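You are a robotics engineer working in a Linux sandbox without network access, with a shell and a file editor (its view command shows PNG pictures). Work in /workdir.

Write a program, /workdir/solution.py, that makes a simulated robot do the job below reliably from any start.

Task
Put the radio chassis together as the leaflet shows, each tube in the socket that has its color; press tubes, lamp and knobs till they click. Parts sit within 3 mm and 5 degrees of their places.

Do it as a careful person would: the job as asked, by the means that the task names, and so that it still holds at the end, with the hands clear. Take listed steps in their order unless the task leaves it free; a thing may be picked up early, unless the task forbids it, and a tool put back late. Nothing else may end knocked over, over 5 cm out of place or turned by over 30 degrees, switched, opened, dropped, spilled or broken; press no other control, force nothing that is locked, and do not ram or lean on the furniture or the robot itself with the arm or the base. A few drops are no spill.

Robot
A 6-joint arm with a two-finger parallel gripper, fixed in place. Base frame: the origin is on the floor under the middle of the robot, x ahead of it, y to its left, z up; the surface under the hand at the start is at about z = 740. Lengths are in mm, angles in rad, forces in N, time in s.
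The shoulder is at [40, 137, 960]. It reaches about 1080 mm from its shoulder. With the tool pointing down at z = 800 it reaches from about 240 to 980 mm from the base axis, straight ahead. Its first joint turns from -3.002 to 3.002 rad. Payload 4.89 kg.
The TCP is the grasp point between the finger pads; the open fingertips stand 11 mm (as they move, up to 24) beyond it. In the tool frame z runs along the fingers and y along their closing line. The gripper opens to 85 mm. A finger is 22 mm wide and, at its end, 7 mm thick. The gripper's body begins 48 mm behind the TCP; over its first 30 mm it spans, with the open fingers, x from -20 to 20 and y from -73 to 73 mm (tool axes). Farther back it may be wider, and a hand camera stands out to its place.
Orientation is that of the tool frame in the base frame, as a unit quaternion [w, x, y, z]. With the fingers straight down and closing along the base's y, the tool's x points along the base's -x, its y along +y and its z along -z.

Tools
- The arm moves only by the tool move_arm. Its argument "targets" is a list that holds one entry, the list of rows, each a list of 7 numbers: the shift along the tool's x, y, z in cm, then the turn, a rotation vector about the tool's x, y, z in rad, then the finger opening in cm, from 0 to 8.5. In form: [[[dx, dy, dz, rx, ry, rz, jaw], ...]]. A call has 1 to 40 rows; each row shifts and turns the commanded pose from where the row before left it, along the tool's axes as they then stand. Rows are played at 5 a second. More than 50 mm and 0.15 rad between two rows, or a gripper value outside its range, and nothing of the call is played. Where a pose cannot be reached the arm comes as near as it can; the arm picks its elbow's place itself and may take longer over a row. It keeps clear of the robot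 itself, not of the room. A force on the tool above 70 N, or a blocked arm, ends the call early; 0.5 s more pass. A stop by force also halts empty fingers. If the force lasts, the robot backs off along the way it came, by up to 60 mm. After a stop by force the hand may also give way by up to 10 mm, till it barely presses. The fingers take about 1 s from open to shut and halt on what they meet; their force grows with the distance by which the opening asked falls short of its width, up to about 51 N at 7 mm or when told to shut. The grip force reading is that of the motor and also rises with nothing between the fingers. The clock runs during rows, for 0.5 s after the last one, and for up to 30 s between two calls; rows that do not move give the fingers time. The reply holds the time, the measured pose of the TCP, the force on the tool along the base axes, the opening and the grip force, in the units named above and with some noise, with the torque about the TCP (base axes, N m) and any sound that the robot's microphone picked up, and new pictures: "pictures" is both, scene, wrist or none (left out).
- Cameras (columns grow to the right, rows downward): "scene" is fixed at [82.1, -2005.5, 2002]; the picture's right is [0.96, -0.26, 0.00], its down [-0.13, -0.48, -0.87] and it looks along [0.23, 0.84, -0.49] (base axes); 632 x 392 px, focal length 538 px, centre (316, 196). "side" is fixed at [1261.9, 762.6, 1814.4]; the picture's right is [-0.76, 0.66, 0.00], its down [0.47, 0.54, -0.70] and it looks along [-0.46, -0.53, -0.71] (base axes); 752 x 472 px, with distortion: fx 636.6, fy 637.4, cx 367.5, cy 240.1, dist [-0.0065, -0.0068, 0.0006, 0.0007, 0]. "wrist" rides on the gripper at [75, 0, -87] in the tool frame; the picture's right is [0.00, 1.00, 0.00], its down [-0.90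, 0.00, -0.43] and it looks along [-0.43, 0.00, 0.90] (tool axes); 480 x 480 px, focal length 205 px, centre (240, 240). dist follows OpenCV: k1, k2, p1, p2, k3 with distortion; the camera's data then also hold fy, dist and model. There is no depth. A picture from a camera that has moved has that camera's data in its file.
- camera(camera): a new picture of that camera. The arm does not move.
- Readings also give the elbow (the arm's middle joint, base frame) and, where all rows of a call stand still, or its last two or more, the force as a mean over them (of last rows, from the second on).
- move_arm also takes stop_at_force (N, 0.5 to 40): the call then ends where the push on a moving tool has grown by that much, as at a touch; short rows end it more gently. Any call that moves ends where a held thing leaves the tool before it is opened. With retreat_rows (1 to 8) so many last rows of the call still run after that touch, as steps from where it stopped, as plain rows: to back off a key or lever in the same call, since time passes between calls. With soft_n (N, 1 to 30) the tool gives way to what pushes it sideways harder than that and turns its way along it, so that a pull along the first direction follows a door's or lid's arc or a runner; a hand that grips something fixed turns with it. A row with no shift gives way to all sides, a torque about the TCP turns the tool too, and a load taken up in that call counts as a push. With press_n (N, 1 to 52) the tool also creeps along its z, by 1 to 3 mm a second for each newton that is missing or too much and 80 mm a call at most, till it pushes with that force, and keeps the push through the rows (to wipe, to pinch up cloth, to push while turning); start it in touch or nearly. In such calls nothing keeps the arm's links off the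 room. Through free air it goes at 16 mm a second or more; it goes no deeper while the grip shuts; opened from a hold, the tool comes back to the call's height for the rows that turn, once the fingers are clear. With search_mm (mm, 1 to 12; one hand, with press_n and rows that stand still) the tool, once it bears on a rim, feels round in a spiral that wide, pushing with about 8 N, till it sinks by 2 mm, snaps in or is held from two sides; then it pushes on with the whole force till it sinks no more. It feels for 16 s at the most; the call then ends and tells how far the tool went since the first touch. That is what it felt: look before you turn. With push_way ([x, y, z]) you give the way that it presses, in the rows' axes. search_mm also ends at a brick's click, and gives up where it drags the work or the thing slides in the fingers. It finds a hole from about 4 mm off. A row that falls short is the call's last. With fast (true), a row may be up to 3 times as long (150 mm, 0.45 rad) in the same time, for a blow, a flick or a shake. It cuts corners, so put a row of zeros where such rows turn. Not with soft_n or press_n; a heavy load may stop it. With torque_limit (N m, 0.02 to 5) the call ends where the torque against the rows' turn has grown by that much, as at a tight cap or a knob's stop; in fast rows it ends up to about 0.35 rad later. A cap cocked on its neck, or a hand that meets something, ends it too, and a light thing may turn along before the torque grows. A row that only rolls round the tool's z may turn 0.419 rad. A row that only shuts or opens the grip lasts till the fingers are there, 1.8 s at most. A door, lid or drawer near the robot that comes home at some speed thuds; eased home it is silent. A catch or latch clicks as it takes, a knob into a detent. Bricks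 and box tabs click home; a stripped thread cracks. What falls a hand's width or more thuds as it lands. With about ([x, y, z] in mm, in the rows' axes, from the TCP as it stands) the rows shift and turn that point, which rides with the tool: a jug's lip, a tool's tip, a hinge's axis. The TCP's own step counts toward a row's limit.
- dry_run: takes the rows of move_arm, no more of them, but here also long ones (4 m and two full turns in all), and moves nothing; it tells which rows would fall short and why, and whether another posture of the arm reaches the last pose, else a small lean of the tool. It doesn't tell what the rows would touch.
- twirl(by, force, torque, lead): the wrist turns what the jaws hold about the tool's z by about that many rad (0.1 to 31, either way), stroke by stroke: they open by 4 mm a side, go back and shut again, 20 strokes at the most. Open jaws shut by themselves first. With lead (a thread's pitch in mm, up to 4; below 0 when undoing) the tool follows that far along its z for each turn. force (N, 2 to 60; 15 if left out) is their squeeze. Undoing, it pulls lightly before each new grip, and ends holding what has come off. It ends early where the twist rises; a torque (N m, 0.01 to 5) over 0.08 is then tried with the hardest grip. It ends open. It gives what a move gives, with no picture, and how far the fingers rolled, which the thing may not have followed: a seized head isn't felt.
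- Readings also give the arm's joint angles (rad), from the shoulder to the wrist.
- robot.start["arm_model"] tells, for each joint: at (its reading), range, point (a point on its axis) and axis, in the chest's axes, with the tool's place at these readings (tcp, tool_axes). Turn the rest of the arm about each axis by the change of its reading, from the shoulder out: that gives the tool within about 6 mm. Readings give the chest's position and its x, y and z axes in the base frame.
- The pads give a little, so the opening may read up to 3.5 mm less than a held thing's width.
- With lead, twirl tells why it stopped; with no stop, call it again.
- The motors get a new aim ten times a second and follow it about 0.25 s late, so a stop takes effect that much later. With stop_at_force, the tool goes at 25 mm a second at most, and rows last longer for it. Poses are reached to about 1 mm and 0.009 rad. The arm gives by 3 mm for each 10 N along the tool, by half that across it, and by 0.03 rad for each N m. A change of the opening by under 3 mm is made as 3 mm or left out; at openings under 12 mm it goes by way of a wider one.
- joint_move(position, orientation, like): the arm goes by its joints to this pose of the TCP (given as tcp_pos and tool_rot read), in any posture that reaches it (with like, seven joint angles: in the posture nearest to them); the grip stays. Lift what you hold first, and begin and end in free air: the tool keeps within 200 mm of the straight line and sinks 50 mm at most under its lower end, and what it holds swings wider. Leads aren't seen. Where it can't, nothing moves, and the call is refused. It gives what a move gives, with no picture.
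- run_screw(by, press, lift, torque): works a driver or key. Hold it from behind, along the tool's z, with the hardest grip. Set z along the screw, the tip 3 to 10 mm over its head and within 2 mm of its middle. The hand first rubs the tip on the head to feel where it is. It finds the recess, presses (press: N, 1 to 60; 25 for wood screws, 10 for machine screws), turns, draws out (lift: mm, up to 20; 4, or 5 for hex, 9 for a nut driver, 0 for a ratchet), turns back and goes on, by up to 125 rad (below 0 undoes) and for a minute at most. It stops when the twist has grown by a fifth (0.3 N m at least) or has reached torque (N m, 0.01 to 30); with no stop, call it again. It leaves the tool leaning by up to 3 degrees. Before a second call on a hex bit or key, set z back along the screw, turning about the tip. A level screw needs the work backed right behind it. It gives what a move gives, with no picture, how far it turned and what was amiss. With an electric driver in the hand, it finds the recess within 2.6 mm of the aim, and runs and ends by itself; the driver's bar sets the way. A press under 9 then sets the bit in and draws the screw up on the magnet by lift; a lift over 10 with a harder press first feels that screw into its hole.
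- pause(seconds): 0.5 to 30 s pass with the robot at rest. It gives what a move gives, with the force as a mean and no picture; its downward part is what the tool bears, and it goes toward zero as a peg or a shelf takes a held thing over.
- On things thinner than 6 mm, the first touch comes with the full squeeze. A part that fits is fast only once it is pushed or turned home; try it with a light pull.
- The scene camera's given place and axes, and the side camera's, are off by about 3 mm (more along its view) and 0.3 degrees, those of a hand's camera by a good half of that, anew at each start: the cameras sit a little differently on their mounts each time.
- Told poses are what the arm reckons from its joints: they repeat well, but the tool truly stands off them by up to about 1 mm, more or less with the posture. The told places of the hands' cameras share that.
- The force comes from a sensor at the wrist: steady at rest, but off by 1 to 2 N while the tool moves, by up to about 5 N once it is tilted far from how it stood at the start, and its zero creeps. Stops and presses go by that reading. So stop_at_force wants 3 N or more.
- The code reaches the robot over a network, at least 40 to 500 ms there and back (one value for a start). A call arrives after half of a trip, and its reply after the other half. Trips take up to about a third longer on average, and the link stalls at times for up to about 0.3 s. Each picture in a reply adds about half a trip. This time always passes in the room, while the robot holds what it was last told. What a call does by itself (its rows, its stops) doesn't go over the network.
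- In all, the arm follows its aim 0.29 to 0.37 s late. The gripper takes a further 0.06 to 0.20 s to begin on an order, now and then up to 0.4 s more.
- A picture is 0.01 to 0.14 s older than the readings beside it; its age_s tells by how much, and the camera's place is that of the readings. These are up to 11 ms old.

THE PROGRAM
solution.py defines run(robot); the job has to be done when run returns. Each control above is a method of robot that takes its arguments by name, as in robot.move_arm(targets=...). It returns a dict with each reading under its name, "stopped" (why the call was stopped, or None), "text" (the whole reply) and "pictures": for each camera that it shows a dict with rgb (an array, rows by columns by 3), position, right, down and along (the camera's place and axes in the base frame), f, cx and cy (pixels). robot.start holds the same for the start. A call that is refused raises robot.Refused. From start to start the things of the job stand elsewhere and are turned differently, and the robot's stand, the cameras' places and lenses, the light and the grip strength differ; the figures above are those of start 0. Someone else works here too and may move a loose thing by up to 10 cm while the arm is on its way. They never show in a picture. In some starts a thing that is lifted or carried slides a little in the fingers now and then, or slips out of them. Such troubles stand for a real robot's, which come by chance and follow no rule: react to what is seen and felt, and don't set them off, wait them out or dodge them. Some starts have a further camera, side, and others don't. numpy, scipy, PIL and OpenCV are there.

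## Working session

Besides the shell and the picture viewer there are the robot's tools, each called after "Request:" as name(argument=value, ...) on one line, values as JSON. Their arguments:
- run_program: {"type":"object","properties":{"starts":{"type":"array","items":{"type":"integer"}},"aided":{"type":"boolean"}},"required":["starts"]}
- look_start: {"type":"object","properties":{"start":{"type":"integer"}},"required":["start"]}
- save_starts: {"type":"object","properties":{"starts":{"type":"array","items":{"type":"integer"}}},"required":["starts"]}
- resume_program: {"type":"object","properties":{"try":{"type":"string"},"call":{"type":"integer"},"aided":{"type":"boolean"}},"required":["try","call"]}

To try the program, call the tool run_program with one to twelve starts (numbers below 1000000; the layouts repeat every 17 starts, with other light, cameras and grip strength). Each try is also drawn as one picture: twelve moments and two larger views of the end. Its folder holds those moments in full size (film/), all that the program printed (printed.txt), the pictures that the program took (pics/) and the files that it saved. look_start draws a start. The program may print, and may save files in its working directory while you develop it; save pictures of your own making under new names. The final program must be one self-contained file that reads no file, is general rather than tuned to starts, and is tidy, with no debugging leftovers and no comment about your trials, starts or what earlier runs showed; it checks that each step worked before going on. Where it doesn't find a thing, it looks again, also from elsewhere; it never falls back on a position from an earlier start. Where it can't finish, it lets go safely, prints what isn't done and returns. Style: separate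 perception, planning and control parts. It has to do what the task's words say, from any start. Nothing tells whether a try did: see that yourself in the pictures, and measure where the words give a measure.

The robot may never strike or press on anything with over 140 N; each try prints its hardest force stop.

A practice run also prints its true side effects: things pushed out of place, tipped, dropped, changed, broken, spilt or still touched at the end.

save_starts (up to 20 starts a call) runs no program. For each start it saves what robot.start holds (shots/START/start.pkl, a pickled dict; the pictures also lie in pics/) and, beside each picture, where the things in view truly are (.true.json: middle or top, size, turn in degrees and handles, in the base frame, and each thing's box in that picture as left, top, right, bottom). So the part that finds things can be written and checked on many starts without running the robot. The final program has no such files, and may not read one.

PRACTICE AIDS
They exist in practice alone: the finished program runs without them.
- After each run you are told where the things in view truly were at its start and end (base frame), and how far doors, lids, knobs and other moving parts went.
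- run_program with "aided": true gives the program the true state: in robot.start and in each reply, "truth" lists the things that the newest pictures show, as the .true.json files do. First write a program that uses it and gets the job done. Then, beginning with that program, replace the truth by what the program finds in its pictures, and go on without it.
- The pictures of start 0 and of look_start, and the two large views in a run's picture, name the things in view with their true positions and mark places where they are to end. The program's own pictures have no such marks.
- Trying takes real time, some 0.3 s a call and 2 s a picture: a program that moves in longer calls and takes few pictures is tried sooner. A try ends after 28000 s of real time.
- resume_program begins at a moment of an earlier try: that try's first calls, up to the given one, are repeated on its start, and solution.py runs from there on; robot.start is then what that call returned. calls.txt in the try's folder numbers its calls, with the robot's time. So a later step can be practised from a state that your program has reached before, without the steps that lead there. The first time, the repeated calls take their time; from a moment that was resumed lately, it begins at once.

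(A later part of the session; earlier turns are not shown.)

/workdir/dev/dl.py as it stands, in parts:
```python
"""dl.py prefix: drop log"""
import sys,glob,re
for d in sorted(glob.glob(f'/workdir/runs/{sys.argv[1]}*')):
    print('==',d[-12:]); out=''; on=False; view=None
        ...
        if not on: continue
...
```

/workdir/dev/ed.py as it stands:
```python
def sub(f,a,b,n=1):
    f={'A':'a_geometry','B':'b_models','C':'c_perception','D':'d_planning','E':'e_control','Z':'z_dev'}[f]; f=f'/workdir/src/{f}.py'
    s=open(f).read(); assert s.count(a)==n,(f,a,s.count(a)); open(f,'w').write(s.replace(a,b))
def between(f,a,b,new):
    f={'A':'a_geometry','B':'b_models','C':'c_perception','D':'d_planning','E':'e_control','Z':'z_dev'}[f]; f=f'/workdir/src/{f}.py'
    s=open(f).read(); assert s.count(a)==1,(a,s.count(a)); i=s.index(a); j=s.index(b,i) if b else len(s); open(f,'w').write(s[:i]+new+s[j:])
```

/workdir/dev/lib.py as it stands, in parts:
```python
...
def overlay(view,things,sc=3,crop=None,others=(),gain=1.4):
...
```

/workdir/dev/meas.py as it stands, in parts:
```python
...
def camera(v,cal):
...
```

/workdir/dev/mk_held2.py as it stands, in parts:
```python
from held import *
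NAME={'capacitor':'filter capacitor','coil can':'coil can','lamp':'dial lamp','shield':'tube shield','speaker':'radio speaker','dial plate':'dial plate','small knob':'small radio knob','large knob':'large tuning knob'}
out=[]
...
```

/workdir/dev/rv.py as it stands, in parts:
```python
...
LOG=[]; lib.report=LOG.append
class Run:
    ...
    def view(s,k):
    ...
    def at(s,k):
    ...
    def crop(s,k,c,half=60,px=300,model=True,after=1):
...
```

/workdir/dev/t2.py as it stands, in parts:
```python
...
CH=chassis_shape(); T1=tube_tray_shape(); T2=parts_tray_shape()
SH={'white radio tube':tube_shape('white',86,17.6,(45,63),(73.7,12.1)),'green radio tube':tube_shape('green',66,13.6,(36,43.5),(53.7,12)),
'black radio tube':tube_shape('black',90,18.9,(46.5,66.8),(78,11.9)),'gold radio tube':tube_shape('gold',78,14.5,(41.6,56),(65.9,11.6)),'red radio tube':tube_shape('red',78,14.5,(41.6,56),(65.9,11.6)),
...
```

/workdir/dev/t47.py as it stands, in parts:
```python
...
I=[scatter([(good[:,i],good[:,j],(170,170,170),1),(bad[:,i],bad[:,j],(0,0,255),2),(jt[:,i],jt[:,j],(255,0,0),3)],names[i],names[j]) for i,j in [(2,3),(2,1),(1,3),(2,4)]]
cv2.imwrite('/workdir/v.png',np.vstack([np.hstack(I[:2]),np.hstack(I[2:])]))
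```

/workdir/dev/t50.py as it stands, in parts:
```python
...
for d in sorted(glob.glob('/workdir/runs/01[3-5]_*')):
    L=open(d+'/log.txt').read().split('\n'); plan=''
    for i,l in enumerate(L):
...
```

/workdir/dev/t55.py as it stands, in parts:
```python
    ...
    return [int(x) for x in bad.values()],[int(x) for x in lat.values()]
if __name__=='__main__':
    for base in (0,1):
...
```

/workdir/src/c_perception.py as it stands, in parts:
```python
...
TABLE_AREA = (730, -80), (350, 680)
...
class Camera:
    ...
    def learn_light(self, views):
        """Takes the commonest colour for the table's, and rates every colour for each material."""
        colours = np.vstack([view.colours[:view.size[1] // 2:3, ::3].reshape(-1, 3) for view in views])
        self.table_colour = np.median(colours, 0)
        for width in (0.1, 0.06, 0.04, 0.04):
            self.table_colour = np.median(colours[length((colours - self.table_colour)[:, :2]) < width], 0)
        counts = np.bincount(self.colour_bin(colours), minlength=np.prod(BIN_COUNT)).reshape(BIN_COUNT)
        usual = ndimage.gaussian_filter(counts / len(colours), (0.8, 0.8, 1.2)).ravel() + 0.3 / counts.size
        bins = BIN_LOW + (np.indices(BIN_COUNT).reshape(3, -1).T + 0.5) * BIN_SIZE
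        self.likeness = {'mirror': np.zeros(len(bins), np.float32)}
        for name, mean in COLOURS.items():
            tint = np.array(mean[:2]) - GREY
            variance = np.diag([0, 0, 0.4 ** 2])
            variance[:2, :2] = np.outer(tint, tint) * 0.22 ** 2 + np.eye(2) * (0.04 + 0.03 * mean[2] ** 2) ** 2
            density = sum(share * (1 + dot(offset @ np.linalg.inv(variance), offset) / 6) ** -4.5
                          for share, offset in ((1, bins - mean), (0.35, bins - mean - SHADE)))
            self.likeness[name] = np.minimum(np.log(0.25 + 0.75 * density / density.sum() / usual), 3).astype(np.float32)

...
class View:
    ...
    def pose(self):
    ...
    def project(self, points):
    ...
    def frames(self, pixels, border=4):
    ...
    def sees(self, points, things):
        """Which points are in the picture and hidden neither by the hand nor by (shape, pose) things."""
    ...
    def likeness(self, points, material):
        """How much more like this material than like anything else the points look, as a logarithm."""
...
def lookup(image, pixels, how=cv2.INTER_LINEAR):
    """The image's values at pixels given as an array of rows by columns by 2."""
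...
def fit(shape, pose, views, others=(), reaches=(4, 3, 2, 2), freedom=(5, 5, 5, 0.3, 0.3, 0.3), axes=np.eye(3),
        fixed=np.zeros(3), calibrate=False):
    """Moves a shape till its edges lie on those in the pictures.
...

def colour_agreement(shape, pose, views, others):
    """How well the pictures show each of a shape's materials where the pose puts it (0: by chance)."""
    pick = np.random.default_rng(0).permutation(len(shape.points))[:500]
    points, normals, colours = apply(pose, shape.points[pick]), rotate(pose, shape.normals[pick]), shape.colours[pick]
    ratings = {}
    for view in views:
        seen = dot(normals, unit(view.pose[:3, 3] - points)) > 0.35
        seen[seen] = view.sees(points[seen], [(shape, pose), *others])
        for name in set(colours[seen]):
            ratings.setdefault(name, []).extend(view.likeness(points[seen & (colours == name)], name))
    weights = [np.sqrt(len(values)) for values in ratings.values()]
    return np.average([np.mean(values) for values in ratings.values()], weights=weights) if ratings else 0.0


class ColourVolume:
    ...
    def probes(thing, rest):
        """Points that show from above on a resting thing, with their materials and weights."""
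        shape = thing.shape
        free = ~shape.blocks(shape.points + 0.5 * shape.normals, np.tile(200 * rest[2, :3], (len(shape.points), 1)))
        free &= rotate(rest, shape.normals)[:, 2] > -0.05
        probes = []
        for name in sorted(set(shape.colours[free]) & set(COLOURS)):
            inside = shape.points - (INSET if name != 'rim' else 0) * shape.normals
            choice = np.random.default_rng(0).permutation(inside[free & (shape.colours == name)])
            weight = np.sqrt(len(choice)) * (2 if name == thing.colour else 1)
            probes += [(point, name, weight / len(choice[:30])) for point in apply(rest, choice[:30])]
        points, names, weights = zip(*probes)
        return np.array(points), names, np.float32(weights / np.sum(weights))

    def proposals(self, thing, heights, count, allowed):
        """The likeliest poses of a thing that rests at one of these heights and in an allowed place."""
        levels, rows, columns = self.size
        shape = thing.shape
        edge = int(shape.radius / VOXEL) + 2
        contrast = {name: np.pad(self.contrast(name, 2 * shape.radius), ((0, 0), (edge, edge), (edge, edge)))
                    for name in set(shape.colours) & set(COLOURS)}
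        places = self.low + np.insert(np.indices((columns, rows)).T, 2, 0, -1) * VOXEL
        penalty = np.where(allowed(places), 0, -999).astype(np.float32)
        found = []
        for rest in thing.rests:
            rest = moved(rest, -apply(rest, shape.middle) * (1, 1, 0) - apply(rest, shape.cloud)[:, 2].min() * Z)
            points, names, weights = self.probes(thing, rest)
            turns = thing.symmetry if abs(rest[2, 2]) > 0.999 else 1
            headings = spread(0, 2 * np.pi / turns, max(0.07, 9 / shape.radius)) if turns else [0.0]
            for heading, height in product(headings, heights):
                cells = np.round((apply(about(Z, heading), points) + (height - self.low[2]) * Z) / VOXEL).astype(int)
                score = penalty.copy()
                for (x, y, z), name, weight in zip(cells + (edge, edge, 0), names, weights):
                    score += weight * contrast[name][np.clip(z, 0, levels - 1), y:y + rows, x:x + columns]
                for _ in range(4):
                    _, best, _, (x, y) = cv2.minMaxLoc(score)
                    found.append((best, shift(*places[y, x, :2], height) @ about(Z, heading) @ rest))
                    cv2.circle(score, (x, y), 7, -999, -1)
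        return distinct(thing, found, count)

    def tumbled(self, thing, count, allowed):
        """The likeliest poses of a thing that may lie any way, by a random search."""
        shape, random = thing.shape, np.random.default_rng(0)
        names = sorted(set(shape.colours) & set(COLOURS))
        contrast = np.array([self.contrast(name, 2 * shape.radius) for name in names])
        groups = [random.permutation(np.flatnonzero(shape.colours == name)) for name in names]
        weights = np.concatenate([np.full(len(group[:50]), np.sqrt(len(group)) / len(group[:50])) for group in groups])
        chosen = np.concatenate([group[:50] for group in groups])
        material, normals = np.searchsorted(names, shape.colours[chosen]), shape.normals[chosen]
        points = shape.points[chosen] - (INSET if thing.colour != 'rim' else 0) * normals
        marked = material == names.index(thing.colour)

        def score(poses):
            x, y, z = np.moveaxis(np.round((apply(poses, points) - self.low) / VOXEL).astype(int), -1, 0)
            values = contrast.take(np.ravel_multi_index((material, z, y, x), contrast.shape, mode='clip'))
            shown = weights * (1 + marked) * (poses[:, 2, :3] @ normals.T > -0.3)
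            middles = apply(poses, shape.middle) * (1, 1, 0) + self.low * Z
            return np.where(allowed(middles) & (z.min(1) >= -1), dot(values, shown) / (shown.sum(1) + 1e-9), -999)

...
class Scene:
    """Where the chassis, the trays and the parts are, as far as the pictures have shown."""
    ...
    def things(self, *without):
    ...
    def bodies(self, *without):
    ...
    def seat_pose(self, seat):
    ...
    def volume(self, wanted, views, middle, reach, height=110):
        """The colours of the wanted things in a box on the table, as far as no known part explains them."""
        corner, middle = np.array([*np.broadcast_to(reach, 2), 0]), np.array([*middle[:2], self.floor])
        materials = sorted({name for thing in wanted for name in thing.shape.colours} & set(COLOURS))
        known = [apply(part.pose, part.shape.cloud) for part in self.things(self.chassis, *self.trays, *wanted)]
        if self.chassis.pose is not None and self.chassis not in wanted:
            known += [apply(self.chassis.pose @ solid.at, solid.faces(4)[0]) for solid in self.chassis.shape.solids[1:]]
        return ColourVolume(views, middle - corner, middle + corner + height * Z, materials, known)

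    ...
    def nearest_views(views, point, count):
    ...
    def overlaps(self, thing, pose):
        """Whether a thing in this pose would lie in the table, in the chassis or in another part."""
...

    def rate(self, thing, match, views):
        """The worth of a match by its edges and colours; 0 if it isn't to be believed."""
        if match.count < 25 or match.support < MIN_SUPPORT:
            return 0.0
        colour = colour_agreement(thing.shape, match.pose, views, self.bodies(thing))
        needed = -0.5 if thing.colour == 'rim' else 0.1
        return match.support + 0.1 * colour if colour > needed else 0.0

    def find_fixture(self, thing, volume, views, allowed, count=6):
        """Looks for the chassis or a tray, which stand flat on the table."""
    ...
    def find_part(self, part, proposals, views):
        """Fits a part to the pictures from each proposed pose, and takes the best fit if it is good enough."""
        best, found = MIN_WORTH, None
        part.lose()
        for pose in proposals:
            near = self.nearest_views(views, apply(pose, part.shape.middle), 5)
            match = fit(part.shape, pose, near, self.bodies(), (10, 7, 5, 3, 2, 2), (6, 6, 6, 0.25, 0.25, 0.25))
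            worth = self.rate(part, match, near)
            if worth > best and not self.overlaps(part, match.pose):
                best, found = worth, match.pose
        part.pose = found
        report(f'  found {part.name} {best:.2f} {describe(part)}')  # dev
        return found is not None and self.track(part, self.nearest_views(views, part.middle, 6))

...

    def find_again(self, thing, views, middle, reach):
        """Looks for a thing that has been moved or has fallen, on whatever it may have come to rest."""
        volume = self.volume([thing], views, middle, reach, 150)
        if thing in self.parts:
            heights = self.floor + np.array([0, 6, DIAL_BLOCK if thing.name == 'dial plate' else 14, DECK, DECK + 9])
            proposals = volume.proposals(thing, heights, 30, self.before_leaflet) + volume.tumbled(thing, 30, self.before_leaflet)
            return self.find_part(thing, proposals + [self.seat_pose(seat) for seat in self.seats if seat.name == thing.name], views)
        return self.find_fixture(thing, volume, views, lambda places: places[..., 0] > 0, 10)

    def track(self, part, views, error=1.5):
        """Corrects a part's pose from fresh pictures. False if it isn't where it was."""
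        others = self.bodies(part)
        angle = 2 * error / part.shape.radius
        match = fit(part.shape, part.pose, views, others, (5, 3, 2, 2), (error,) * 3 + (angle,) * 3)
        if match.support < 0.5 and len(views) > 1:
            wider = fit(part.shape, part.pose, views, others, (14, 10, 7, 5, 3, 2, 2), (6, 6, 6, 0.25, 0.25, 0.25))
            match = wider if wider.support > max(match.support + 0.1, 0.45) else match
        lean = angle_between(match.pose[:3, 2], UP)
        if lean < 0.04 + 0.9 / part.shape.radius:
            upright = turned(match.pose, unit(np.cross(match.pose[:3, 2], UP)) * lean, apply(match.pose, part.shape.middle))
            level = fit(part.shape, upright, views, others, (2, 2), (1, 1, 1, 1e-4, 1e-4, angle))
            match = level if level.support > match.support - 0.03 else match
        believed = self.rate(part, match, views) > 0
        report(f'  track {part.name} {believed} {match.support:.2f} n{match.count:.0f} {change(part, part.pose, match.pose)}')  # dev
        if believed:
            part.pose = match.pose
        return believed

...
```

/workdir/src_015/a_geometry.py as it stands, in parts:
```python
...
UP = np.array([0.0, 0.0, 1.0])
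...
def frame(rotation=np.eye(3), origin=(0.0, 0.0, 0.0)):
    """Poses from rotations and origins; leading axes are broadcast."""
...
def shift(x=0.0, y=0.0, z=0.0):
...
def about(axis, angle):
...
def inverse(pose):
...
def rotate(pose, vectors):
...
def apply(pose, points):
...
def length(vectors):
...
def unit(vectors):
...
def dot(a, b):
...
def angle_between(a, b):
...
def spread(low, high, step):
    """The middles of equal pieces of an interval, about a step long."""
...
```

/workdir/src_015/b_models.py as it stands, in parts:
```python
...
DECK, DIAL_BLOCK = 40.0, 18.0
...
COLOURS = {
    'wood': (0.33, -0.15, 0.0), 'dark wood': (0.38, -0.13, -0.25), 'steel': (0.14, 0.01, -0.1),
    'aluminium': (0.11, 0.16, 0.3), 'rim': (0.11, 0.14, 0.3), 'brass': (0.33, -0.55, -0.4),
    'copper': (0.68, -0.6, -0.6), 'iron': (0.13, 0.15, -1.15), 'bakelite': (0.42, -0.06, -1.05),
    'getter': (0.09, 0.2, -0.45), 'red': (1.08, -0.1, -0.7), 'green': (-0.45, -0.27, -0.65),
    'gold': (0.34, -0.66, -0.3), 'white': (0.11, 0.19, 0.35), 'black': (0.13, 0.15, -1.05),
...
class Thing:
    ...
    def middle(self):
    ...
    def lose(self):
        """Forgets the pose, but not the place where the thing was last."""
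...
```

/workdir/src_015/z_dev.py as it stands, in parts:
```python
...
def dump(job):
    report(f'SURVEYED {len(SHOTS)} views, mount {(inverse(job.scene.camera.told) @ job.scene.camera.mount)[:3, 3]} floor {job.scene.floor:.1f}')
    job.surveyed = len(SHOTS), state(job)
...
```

```bash
cd /workdir/dev && python dl.py 015
```

```text
== 015_start324

capacitor 14/21 [ 47 63 165] v32: <capac 0.86 765 -45 815 0 v37> OK
coil can 9/19 [ -14 -173 157] v45: <coil  0.88 775 -505 755 87 v50> S28
 REAL SLIP !!coil : the lift was stopped v55 <coil  0.93 781 -497 755 89 v60> S28
 REAL SLIP !!coil : the arm stopped on its way v65 <coil  0.88 605 -155 755 91 v70> OK S28
coil can 29/55 [-45 -56 158] v88: <coil  0.88 755 -200 796 91 v93> S28 OK
black tube 16/24 [ 42 12 182] v107: <black 0.79 763 -121 800 91 v112> S25 OK
white tube 29/47 [ 50 158 165] v126: <white 0.81 912 114 759 84 v131> S35 OK
green tube 6/20 [-96 142 167] v144: <green 0.72 658 35 767 94 v149> OK
red tube 10/22 [-59 166 176] v157: DISPLACED gold tube <red t 0.55 none> <gold  0.65 801 314 810 95 v162> <red t 0.55 none> <red t 0.73 1063 344 754 90 v188> !!red t: there is no way to take it v190 <gold  0.73 935 171 756 88 v197> S25
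gold tube 13/49 [-169 -5 167] v204: <gold  0.74 603 -197 756 87 v209> OK !!red t: there is no way to take it v217 !!red t: there is no way to take it v219
shield 8/22 [-233 273 168] v222: <shiel 0.55 none> <shiel 0.55 none> <shiel 0.55 none> <shiel 0.59 735 101 893 98 v258> !!shiel: it cannot be made out v260
shield 14/17 [ 0 122 191] v263: DISPLACED coil can <shiel 0.55 none> <coil  0.82 833 -95 802 97 v268> <shiel 0.56 648 6 766 79 v294> S28
 REAL SLIP !!coil : the arm stopped on its way v303 <coil  0.90 618 -156 754 90 v308> <coil  0.85 809 -110 804 108 v322> !!coil : it does not sit in its pla v324 OK <shiel 0.72 548 228 871 90 v334> !!shiel: it cannot be made out v336 <shiel 0.55 none> <shiel 0.55 none> <shiel 0.64 1077 -516 776 92 v367> !!shiel: there is no free place to  v367 S30
lamp 30/44 [-92 -12 135] v375: <lamp 0.74 668 -120 748 89 v380> OK
speaker 11/19 [-77 27 200] v389: <speak 0.55 none> <speak 0.69 633 -334 781 72 v420> S82
 REAL SLIP !!speak: the arm stopped on its way v424 <speak 0.83 617 -217 758 127 v429> S82 !!speak: the arm stopped on its way v433 !!speak: the arm stopped on its way v433 !!dial : the arm stopped on its way v433 !!dial : the arm stopped on its way v433 !!dial : the arm stopped on its way v433 !!dial : the arm stopped on its way v433 !!small: the arm stopped on its way v433 !!small: the arm stopped on its way v433 !!large: the arm stopped on its way v433 !!large: the arm stopped on its way v433 !!small: the arm stopped on its way v433 !!small: the arm stopped on its way v433 !!small: the arm stopped on its way v433 !!small: the arm stopped on its way v433 !!large: the arm stopped on its way v433 !!large: the arm stopped on its way v433 !!small: the arm stopped on its way v433 !!small: the arm stopped on its way v433
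== 015_start329

capacitor 11/37 [-170 244 164] v32: DISPLACED shield <capac 0.86 659 306 756 90 v37> <shiel 0.55 none> S21 OK
coil can 13/25 [ -35 -145 158] v49: <coil  0.92 898 -263 753 88 v54> S28 <coil  0.87 901 -150 804 88 v74> !!coil : it does not sit in its pla v76 !!coil : there is no free way v80 OK
coil can 8/20 [ -54 -246 157] v91: <coil  0.89 807 -416 774 180 v96> OK
black tube 10/39 [-148 319 183] v104: <black 0.69 707 374 761 100 v109> OK
white tube 21/35 [ 21 161 166] v117: <white 0.55 none> <white 0.60 1050 -217 891 125 v148> <white 0.73 945 446 758 82 v148> S35 OK S26
green tube 6/16 [-108 -50 151] v166: <green 0.77 666 -71 753 89 v171> DISPLACED coil can <green 0.62 947 -276 754 86 v187> <coil  0.90 901 -32 804 94 v187> !!green: it does not sit in its pla v189 S28 OK
red tube 14/22 [ -6 36 177] v202: <red t 0.55 none> <red t 0.75 853 190 755 88 v233> OK
gold tube 14/54 [-18 373 161] v241: <gold  0.86 946 389 754 88 v246> OK S26 OK
shield 19/23 [ -6 10 189] v264: <shiel 0.74 834 29 810 0 v269> OK <shiel 0.77 492 40 889 90 v279> <shiel 0.55 none> <shiel 0.60 454 -247 900 92 v305> !!shiel: it cannot be made out v307 <shiel 0.55 none> <shiel 0.55 none> <shiel 0.56 567 -681 914 88 v338> !!shiel: it cannot be made out v340 <shiel 0.76 436 -526 810 90 v345> <shiel 0.55 none> <shiel 0.55 none> !!shiel: the shield is not to be se v371 <shiel 0.57 572 -640 863 90 v376> !!shiel: it cannot be made out v378 S30 !!lamp:: the fingers did not meet i v381 <lamp 0.82 569 330 747 82 v388>
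lamp 14/46 [-274 290 140] v391: <lamp 0.76 602 258 752 56 v396>
speaker 9/19 [-93 -46 200] v399: <speak 0.87 874 -257 757 127 v404> S82 S82 OK OK
dial plate 6/17 [-146 -219 129] v426: <dial  0.87 713 -354 761 0 v431> OK
small knob 12/14 [ -63 -113 133] v439: <small 0.68 785 -202 752 86 v444> S17 <small 0.76 788 -323 759 92 v463> !!small: it does not sit in its pla v465
large knob 6/17 [-219 -259 132] v468: <large 0.97 631 -377 755 1 v473> OK S17 OK
small knob 10/23 [-164 -140 139] v492: <small 0.89 695 -250 757 90 v497> OK
== 015_start333

capacitor 5/21 [-160 293 165] v32: <capac 0.77 616 241 780 1 v37> OK
coil can 8/21 [-168 -197 157] v45: <coil  0.88 533 -384 760 92 v50> OK
coil can 12/26 [ -55 -108 173] v58: <coil  0.82 775 -246 772 144 v63> OK
black tube 10/24 [-45 207 183] v71: DISPLACED shield <black 0.70 626 117 764 74 v76> <shiel 0.77 579 100 773 10 v76> S25 OK S35
white tube 10/17 [ 40 111 180] v92: <white 0.55 none> <white 0.55 none> <white 0.55 none> <white 0.55 none> <white 0.55 none> <white 0.55 none> !!white: the white tube is not to b v154
green tube 9/21 [-34 56 166] v157: DISPLACED gold tube <green 0.75 867 121 754 90 v162> <gold  0.82 906 126 755 88 v162> S24 OK
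red tube 9/22 [-35 214 175] v176: <red t 0.72 705 280 768 89 v181> S29 OK S29
gold tube 8/15 [-22 106 161] v198: <gold  0.78 709 27 755 88 v203> S78 OK <white 0.55 none> <white 0.55 none> <white 0.55 none> !!white: the white tube is not to b v243 <white 0.55 none> <white 0.55 none> <white 0.55 none> !!white: the white tube is not to b v274
shield 18/21 [ 1 2 191] v277: <shiel 0.70 784 0 810 0 v282> OK
shield 4/14 [-212 176 168] v290: <shiel 0.55 none> <shiel 0.55 none> <shiel 0.60 410 320 864 70 v321> <shiel 0.60 492 144 827 58 v328> !!shiel: it cannot be made out v330 <shiel 0.56 547 57 761 92 v335> OK S9
lamp 29/31 [-78 -12 91] v348: <lamp 0.80 767 -83 797 2 v353> OK !!lamp:: it does not click v355
speaker 4/18 [-123 -201 200] v358: <speak 0.80 722 -300 788 4 v363> OK OK
dial plate 8/16 [-105 -124 130] v373: <dial  0.92 660 -332 762 1 v378> OK
small knob 5/16 [-238 -313 133] v387: <small 0.92 575 -431 756 4 v392> !!small: it is no longer where it w v395 <small 0.91 630 -352 755 1 v402>
large knob 3/13 [-242 -161 133] v403: <large 0.91 586 -249 756 5 v408> OK OK
small knob 11/23 [-157 -246 136] v421: <small 0.98 705 -472 878 90 v426> <small 0.93 584 -325 759 88 v433> OK
== 015_start337

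capacitor 13/21 [ 35 80 164] v32: DISPLACED green tube <capac 0.55 none> <green 0.55 none> <capac 0.55 none> <capac 0.85 938 165 750 91 v63> OK
coil can 25/26 [ 4 -60 115] v71: <coil  0.98 621 -150 770 179 v78> OK
coil can 12/50 [-192 -397 161] v87: <coil  0.96 639 -576 752 91 v92> OK
black tube 19/24 [ 61 -17 181] v101: <black 0.79 844 -96 824 0 v106> OK
white tube 14/16 [ 63 120 124] v114: <white 0.94 1014 142 758 91 v119> S35 OK <green 0.55 none> <green 0.55 none> <green 0.78 1081 145 754 89 v159> !!green: there is no way to take it v161 !!green: there is no way to take it v163
red tube 29/43 [-14 32 180] v166: DISPLACED coil can <red t 0.83 607 -147 778 0 v173> <coil  0.89 798 -68 802 93 v173> OK S28 OK
gold tube 21/43 [-17 240 169] v194: <gold  0.98 795 154 754 88 v199> OK !!green: there is no way to take it v206 !!green: there is no way to take it v208
shield 6/17 [-183 205 169] v211: <shiel 0.86 537 122 775 0 v216> OK
shield 9/17 [-94 242 178] v224: <shiel 0.85 618 177 783 0 v229> OK
lamp 15/21 [-57 -5 143] v237: <lamp 0.81 693 -55 756 0 v242> OK
speaker 16/18 [-72 100 180] v250: <speak 0.99 747 -18 809 71 v255> S82 OK
dial plate 7/17 [-146 -173 130] v267: <dial  1.00 621 -389 760 0 v272> OK
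small knob 10/15 [-105 -142 134] v280: <small 0.99 602 -328 754 180 v285> S25 OK
large knob 11/14 [-68 -55 130] v297: <large 0.98 636 -224 748 180 v302> S32 S32 S32 S32 S32 !!large: it cannot be brought into  v322
small knob 18/20 [-62 26 134] v325: <small 1.00 627 -64 751 90 v330> S25 OK S32 OK
```

```bash
cd /workdir/dev && cat > t56.py <<'E'
from rv import *
def truth(r,k0,k1,name):
    out={}
    for k in range(k0,k1+1):
        for t in r.d['shots'][k]['truth']:
            if t['name']==name: out.setdefault((tuple(t['centre']),t['tilt'],t['yaw']),[]).append(k)
    return out
ims=[]
for run,k0,k1,name in (('015_start324',223,258,'tube shield'),('015_start324',264,294,'tube shield'),('015_start333',291,335,'tube shield'),('015_start333',93,123,'white radio tube')):
    r=Run(run); sc=r.at(k0); tr=truth(r,k0,k1,name); print(run,k0,{a:(b[0],b[-1],len(b)) for a,b in tr.items()}, 'chassis',sc.chassis.middle.round())
    for (c,tilt,yaw),ks in tr.items():
        if 40<tilt<140 and c[2]>700 and len(ks)>3:
            c=np.array(c); vs=sorted([k for k in range(k0,k1+1) if r.view(k).sees(c[None],[])[0] and r.view(k).frames(r.view(k).project(c),30)],key=lambda k:length(r.view(k).pose[:3,3]-c))[:6]
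            row=[r.crop(k,c,70,250,False) for k in vs]
            for im,k in zip(row,vs): cv2.putText(im,f'{run[-3:]}/{k} d{length(r.view(k).pose[:3,3]-c):.0f}',(2,12),0,.45,(255,255,0))
            ims.append(np.hstack(row+[np.zeros((250,250,3),np.uint8)]*(6-len(row))))
cv2.imwrite('/workdir/v.png',np.vstack(ims[:6])[...,::-1])
E
python t56.py
```

```text
015_start324 223 {((532.0, 303.0, 760.0), 90, 2.0): (223, 258, 36), ((507.0, 100.0, 775.0), 0, 147.0): (223, 258, 36)} chassis [ 788. -166.  787.]
015_start324 264 {((532.0, 303.0, 760.0), 90, 2.0): (264, 294, 31), ((647.0, 6.0, 765.0), 78, -10.0): (264, 294, 31)} chassis [ 788. -166.  787.]
015_start333 291 {((827.0, -70.0, 809.0), 0, -132.0): (291, 335, 45), ((548.0, 56.0, 760.0), 90, -29.0): (291, 335, 45)} chassis [822. -68. 787.]
015_start333 93 {((744.0, -16.0, 855.0), 0, -148.0): (93, 123, 31)} chassis [822. -68. 787.]
```

View /workdir/v.png

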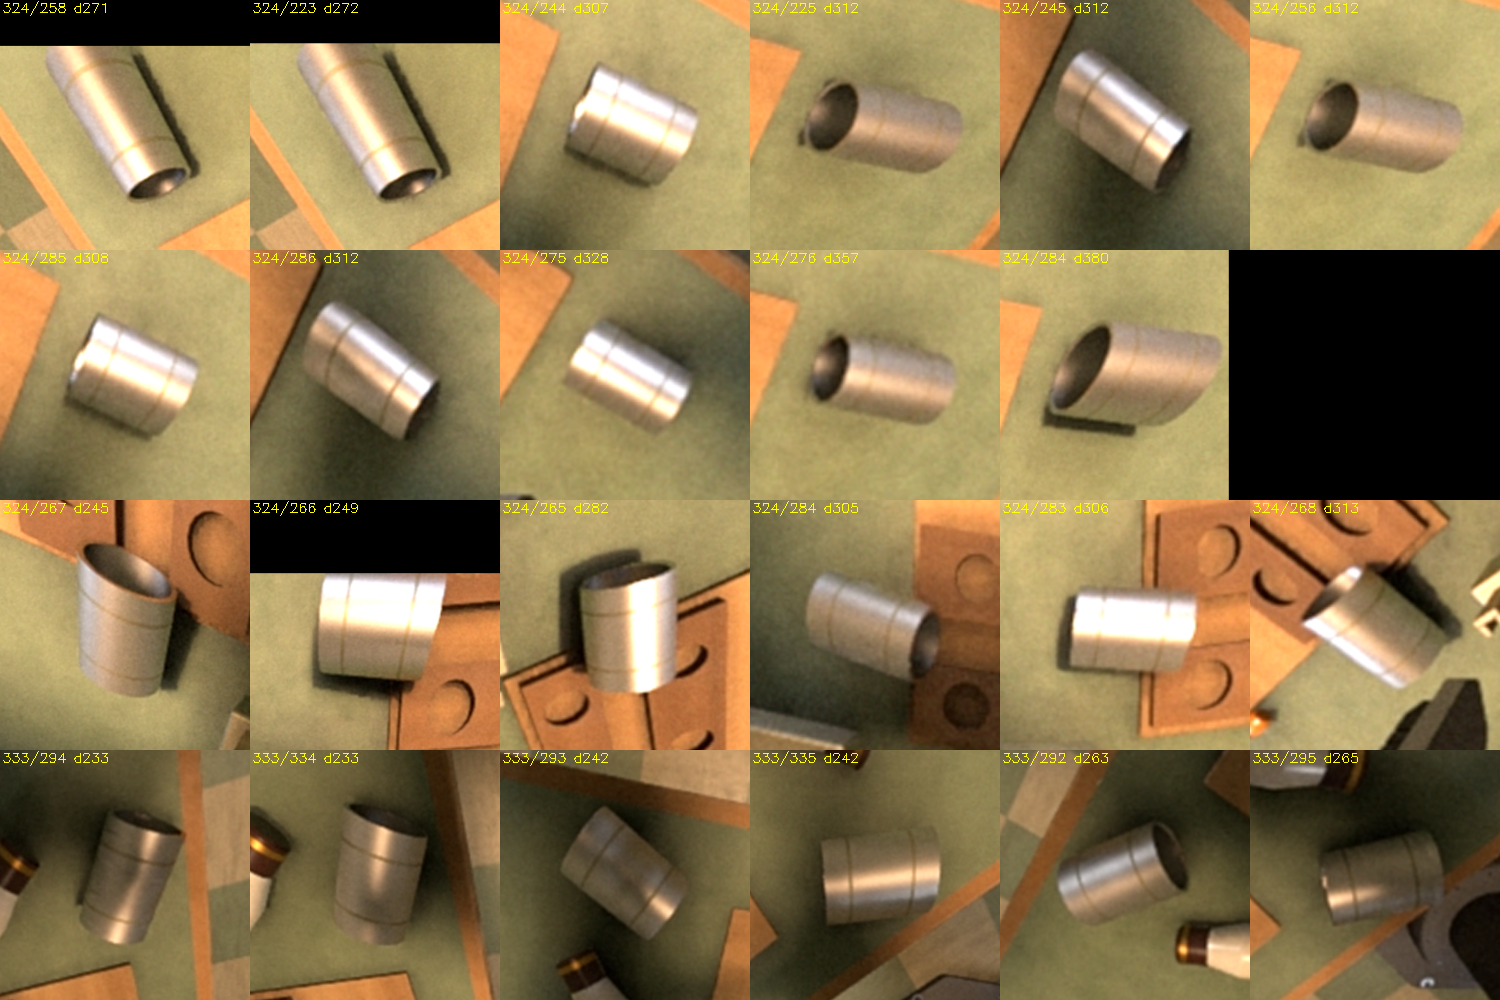

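```bash
cd /workdir/dev && cat > t57.py <<'E'
"""replays the recorded searches: t57.py run [name] -> compares with the truth"""
from rv import *
import re
NAME={'capacitor':'filter capacitor','coil can':'coil can','lamp':'dial lamp','shield':'tube shield','speaker':'radio speaker','dial plate':'dial plate','small knob':'small radio knob','large knob':'large tuning knob'}
def searches(r):
    on=False; views=[]; seen=set()
    for l in open(r.dir+'/log.txt'):
        t=l.strip()
        if t.startswith('SURVEYED'): on=True; views=[]
        elif t.startswith('view '): views.append(int(t.split()[1]))
        elif on and t.startswith('found'):
            m=re.match(r'found (.*?) (\d\.\d+) (.*)',t)
            if views and (m[1],views[-1]) not in seen: seen.add((m[1],views[-1])); yield m[1],list(views),t
        elif t.startswith(('PLAN','TROUBLE','held','SEATED','DOWN','TOUCH')): views=[]
def replay(r,name,ks,verbose=True):
    sc=r.at(ks[-1]); views=[r.view(k) for k in ks]; nm=NAME.get(name,name.replace(' tube',' radio tube'))
    truth={tuple(t['centre']):t for k in ks[-3:] for t in r.d['shots'][k]['truth'] if t['name']==nm}
    parts=[p for p in sc.parts if p.name==name]
    off=lambda p:999 if p.pose is None else min([length(np.array(c)-p.middle) for c in truth]+[500])
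    part=max(parts,key=off); part.pose=None
    for s in sc.seats:
        if s.part is part: s.part=None
    for p in sc.parts:   # forget what is no longer there
        pts=[t['centre'] for t in r.d['shots'][ks[-1]]['truth'] if t['name']==NAME.get(p.name,p.name.replace(' tube',' radio tube'))]
        if p.pose is not None and len(pts)==sum(q.name==p.name for q in sc.parts) and min(length(np.array(pts)-p.middle))>12: p.pose=None
    free=[t for c,t in truth.items() if not any(p.pose is not None and length(p.middle-c)<12 for p in parts)]
    place=np.mean([v.pose[:3,3]+v.pose[:3,2]*(v.pose[2,3]-765)/-v.pose[2,2] for v in views[-5:]],0); reach=135+part.shape.radius
    LOG.clear(); t0=time.time()
    ok=sc.find_again(part,views,*TABLE_AREA) if len(ks)>12 else sc.find_again(part,views[-5:],place,reach)
    inside=[t for t in free if t['centre'][2]>700 and (len(ks)>12 or np.abs(np.array(t['centre'])-place)[:2].max()<reach-10)]
    e=min([length(np.array(t['centre'])-part.middle) for t in free]+[999]) if ok else None
    verdict='ok' if ok and e<4 else 'FALSE' if ok and free else 'unknown' if ok else 'MISS' if inside else 'absent'
    f=next((l for l in LOG if 'found' in l),'')
    if verbose: print(r.dir[-3:],ks[0],ks[-1],verdict,re.sub(r'\s+',' ',f)[7:60],'| true',[(t['centre'],t['tilt']) for t in free],f'{time.time()-t0:.0f}s',flush=True)
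    return verdict,part,views
if __name__=='__main__':
    for run in sys.argv[1].split(','):
        r=Run(run)
        for name,ks,t in searches(r):
            if len(sys.argv)<3 or any(a in name for a in sys.argv[2].split(',')): replay(r,name,ks); r.cache.clear()
E
cat > t58.py <<'E'
from t57 import *
for run,k0,k1,c,yaw in (('015_start324',223,258,(532,303,760),2),('015_start324',264,294,(647,6,765),-10),('015_start333',291,335,(548,56,760),-29)):
    r=Run(run); sc=r.at(k0); c=np.array(c,float); sh=r.part('shield'); vs=sc.nearest_views([r.view(k) for k in range(k0,k1+1)],c,6)
    best=max((fit(sh.shape,frame(origin=c)@about(Z,a)@about(Y,np.pi/2)@shift(z=-29),vs,[],(10,7,5,3,2,2),(6,6,6,.25,.25,.25)) for a in np.arange(8)*np.pi/8),key=lambda m:m.support)
    P,N=apply(best.pose,sh.shape.points),rotate(best.pose,sh.shape.normals); out=length(sh.shape.points[:,:2])>20
    print(run,best.support,apply(best.pose,sh.shape.middle))
    for lo,hi in ((0.8,1.1),(0.4,0.8),(0,0.4)):
        cols=[]
        for v in vs:
            s=out&(N[:,2]>lo)&(N[:,2]<=hi)&(dot(N,unit(v.pose[:3,3]-P))>0.35); s[s]=v.sees(P[s],[])
            if s.any(): cols.append(lookup(v.colours,v.project(P[s])[None])[0]-sc.camera.table_colour)
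        cols=np.vstack(cols); print('  ',lo,np.percentile(cols,[15,50,85],axis=0).T.round(2).tolist())
E
python t58.py; export OMP_NUM_THREADS=1 OPENBLAS_NUM_THREADS=1; timeout 500 python t57.py 015_start333 white
```

```text
015_start324 0.46404314967830823 [532.31 303.5  759.6 ]
   0.8 [[0.0, 0.09, 0.12], [0.11, 0.16, 0.33], [-0.16, 0.2, 0.54]]
   0.4 [[-0.03, 0.03, 0.06], [0.04, 0.14, 0.37], [-0.32, -0.13, 0.23]]
   0 [[-0.01, -0.0, 0.01], [-0.03, -0.01, 0.01], [-0.57, -0.26, -0.24]]
015_start324 0.5737378948225799 [647.84   5.97 765.84]
   0.8 [[-0.05, 0.05, 0.11], [0.13, 0.23, 0.39], [-0.05, 0.28, 0.73]]
   0.4 [[-0.01, 0.07, 0.1], [0.09, 0.13, 0.33], [-0.27, -0.12, 0.08]]
   0 [[-0.01, 0.02, 0.11], [-0.04, 0.01, 0.07], [-0.49, -0.4, -0.32]]
015_start333 0.5959617262264663 [547.38  56.7  760.41]
   0.8 [[0.04, 0.08, 0.12], [0.1, 0.14, 0.21], [-0.35, -0.06, 0.33]]
   0.4 [[0.02, 0.06, 0.08], [0.04, 0.1, 0.22], [-0.48, -0.33, -0.13]]
   0 [[0.01, 0.05, 0.09], [-0.02, 0.02, 0.1], [-0.87, -0.57, -0.45]]
333 93 97 MISS white tube 0.55 none | true [([744.0, -16.0, 855.0], 0)] 4s
333 93 123 MISS white tube 0.55 none | true [([744.0, -16.0, 855.0], 0)] 8s
333 93 128 MISS white tube 0.55 none | true [([744.0, -16.0, 855.0], 0)] 9s
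333 93 154 MISS white tube 0.55 none | true [([744.0, -16.0, 855.0], 0)] 11s
333 213 217 absent white tube 0.55 none | true [([608.0, 83.0, 758.0], 90)] 3s
333 213 243 MISS white tube 0.55 none | true [([608.0, 83.0, 758.0], 90)] 10s
333 244 248 absent white tube 0.55 none | true [([608.0, 83.0, 758.0], 90)] 3s
333 244 274 MISS white tube 0.55 none | true [([608.0, 83.0, 758.0], 90)] 9s
```

```bash
cd /workdir/dev && cat > t59.py <<'E'
from t57 import *
r=Run(sys.argv[1]); ks=list(range(int(sys.argv[2]),int(sys.argv[3])+1)); name=sys.argv[4]; c=np.array(eval(sys.argv[5]),float)
orig=Scene.find_part
def spy(s,part,props,views):
    part.lose()
    for i,p in enumerate(props):
        d=length(apply(p,part.shape.middle)-c)
        if d<35:
            near=s.nearest_views(views,apply(p,part.shape.middle),5); m=fit(part.shape,p,near,s.bodies(),(10,7,5,3,2,2),(6,6,6,.25,.25,.25))
            print(i,f'd {d:.0f} tilt {np.degrees(angle_between(p[:3,2],UP)):.0f} -> d {length(apply(m.pose,part.shape.middle)-c):.1f} sup {m.support:.2f} n{m.count:.0f} col {colour_agreement(part.shape,m.pose,near,s.bodies(part)):.2f} overl {s.overlaps(part,m.pose)}')
    print(len(props),[apply(p,part.shape.middle).round().tolist() for p in props[:8]])
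    return orig(s,part,props,views)
Scene.find_part=spy
v,part,views=replay(r,name,ks)
near=r.sc.nearest_views(views,c,6); ims=[]
for v in near:
    u=v.project(c).astype(int); h=int(90*205/apply(inverse(v.pose),c)[2]); ims.append(cv2.resize(overlay(v,r.sc.bodies(),4,(u[0]-h,u[1]-h,u[0]+h,u[1]+h)),(260,260),interpolation=cv2.INTER_AREA))
cv2.imwrite('/workdir/v.png',np.hstack(ims)[...,::-1])
E
python t59.py 015_start333 213 243 "white tube" "(608,83,758)"
```

```text
61 [[632.0, 558.0, 833.0], [632.0, 560.0, 824.0], [1028.0, 52.0, 784.0], [1055.0, 162.0, 784.0], [632.0, 572.0, 790.0], [1005.0, -68.0, 784.0], [632.0, 570.0, 798.0], [998.0, -170.0, 833.0]]
333 213 243 MISS white tube 0.55 none | true [([608.0, 83.0, 758.0], 90)] 12s
```

View /workdir/v.png

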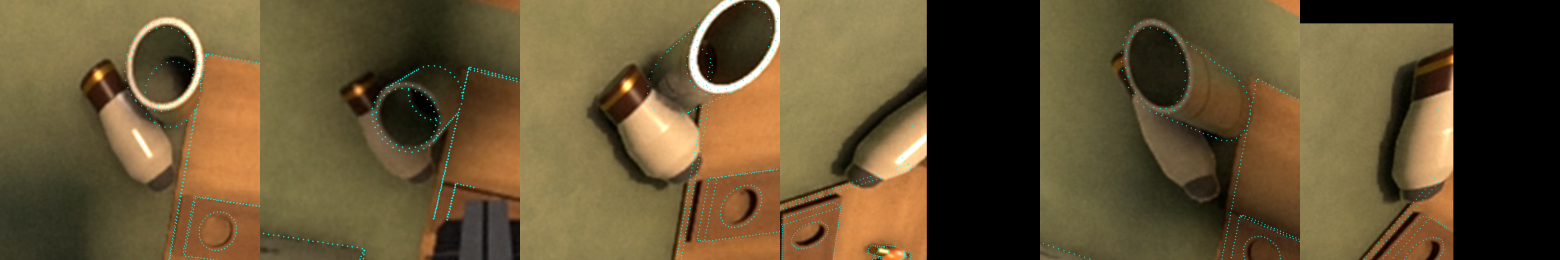

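```bash
cd /workdir/dev && sed -n 14,28p ../src/b_models.py && python - <<'E'
from ed import *
sub('B',"'aluminium': (0.11, 0.16, 0.3), 'rim': (0.11, 0.14, 0.3),","'aluminium': (0.11, 0.16, 0.3), 'rim': (0.11, 0.14, 0.3), 'mirror': (0.08, 0.17, 0.05),")
sub('C',"self.likeness = {'mirror': np.zeros(len(bins), np.float32)}","self.likeness = {}")
sub('C','''def colour_agreement(shape, pose, views, others):''','''def own_colour(materials, rise):
    """Which faces show their material's colour. Bright metal mirrors the table unless its normal rises."""
    return (materials != 'mirror') | (rise > 0.5)


def colour_agreement(shape, pose, views, others):''')
sub('C','''            ratings.setdefault(name, []).extend(view.likeness(points[seen & (colours == name)], name))''',
'''            these = seen & (colours == name)
            ratings.setdefault(name, []).extend(view.likeness(points[these], name) * own_colour(name, normals[these, 2]))''')
sub('C','''        free &= rotate(rest, shape.normals)[:, 2] > -0.05
        probes = []
        for name in sorted(set(shape.colours[free]) & set(COLOURS)):''','''        rise = rotate(rest, shape.normals)[:, 2]
        free &= (rise > -0.05) & own_colour(shape.colours, rise)
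        probes = []
        for name in sorted(set(shape.colours[free])):''')
sub('C',"for name in set(shape.colours) & set(COLOURS)}","for name in set(shape.colours)}")
sub('C',"names = sorted(set(shape.colours) & set(COLOURS))","names = sorted(set(shape.colours))")
sub('C',"materials = sorted({name for thing in wanted for name in thing.shape.colours} & set(COLOURS))","materials = sorted({name for thing in wanted for name in thing.shape.colours})")
sub('C','''            shown = weights * (1 + marked) * (poses[:, 2, :3] @ normals.T > -0.3)''','''            rise = poses[:, 2, :3] @ normals.T
            shown = weights * (1 + marked) * (rise > -0.3) * own_colour(shape.colours[chosen], rise)''')
sub('C','''    def rate(self, thing, match, views):''','''    def rests(self, thing, pose):
        """Whether a thing in this pose would touch the table, the leaflet or another thing with its lower part."""
        points = apply(pose, thing.shape.cloud)
        points = points[points[:, 2] < apply(pose, thing.shape.middle)[2]]
        others = cKDTree(np.vstack([apply(other.pose, other.shape.cloud) for other in self.things(thing)]))
        return min(points[:, 2].min() - self.floor, others.query(points)[0].min()) < 5

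    def rate(self, thing, match, views):''')
sub('C','''"""Whether a thing in this pose would touch the table, the leaflet or another thing with its lower part."""''','''"""Whether a thing in this pose would touch the table or another thing with its lower half."""''')
sub('C',"if worth > best and not self.overlaps(part, match.pose):","if worth > best and self.rests(part, match.pose) and not self.overlaps(part, match.pose):")
between('C','    def find_again(self','    def track(self','''    def find_again(self, thing, views, middles, reach):
        """Looks round some places for a thing that has been moved or has fallen, on whatever it may rest."""
        proposals = [self.seat_pose(seat) for seat in self.seats if seat.name == thing.name]
        heights = self.floor + np.array([0, 6, DIAL_BLOCK if thing.name == 'dial plate' else 14, DECK, DECK + 9])
        count = max(30 // len(middles), 12)
        for middle in middles:
            volume = self.volume([thing], views, middle, reach, 160)
            proposals += volume.proposals(thing, heights, count, self.before_leaflet)
            proposals += volume.tumbled(thing, count, self.before_leaflet)
        return self.find_part(thing, proposals, views)

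    def find_anywhere(self, thing, views):
        """Looks for a thing all over the table. Each patch has its own proposals, so that none crowds out the rest."""
        if thing not in self.parts:
            return self.find_fixture(thing, self.volume([thing], views, *TABLE_AREA, 110), views, anywhere, 10)
        middles = list(product(spread(400, 1180, 260), self.chassis.middle[1] + spread(-620, 620, 250)))
        return self.find_again(thing, views, middles, 130 + thing.shape.radius)

''')
E
grep -n "find_again\|places\[..., 0\] > 0" ../src/*.py
```

```text
# log(red / green), log(blue / green) and log(brightness) of the materials, less those of the table.
# SHADE is added to these on a face that gets only reflected light.
GREY, SHADE = np.array([0.11, 0.19]), np.array([0.02, -0.17, -0.55])
COLOURS = {
    'wood': (0.33, -0.15, 0.0), 'dark wood': (0.38, -0.13, -0.25), 'steel': (0.14, 0.01, -0.1),
    'aluminium': (0.11, 0.16, 0.3), 'rim': (0.11, 0.14, 0.3), 'brass': (0.33, -0.55, -0.4),
    'copper': (0.68, -0.6, -0.6), 'iron': (0.13, 0.15, -1.15), 'bakelite': (0.42, -0.06, -1.05),
    'getter': (0.09, 0.2, -0.45), 'red': (1.08, -0.1, -0.7), 'green': (-0.45, -0.27, -0.65),
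    'gold': (0.34, -0.66, -0.3), 'white': (0.11, 0.19, 0.35), 'black': (0.13, 0.15, -1.05),
    'blue': (-0.23, 0.69, -0.9), 'amber': (0.54, -0.72, -0.1), 'gasket': (0.15, 0.15, -0.05),
    'paper': (0.15, 0.21, -0.95), 'board': (0.37, -0.04, -0.3), 'ivory': (0.16, 0.0, 0.5),
    'scale': (0.42, -0.55, 0.05), 'hole': (0.2, 0.0, -0.8)}


../src/c_perception.py:390:        near = [length(places - tray.pose[:3, 3]) < 260 if tray.pose is not None else places[..., 0] > 0 for tray in self.trays]
../src/c_perception.py:499:    def find_again(self, thing, views, middles, reach):
../src/c_perception.py:515:        return self.find_again(thing, views, middles, 130 + thing.shape.radius)
../src/e_control.py:141:            if scene.find_fixture(scene.chassis, scene.volume([scene.chassis], views, *TABLE_AREA), views, lambda places: places[..., 0] > 0):
../src/e_control.py:169:            found = scene.find_again(thing, views, place, reach)
../src/e_control.py:171:                scene.find_again(part, views, part.lost_at, 100 + part.shape.radius)
../src/e_control.py:176:        if not (scene.find_again(thing, views, scene.chassis.middle, (190, 250)) or scene.find_again(thing, views, *TABLE_AREA)):
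```

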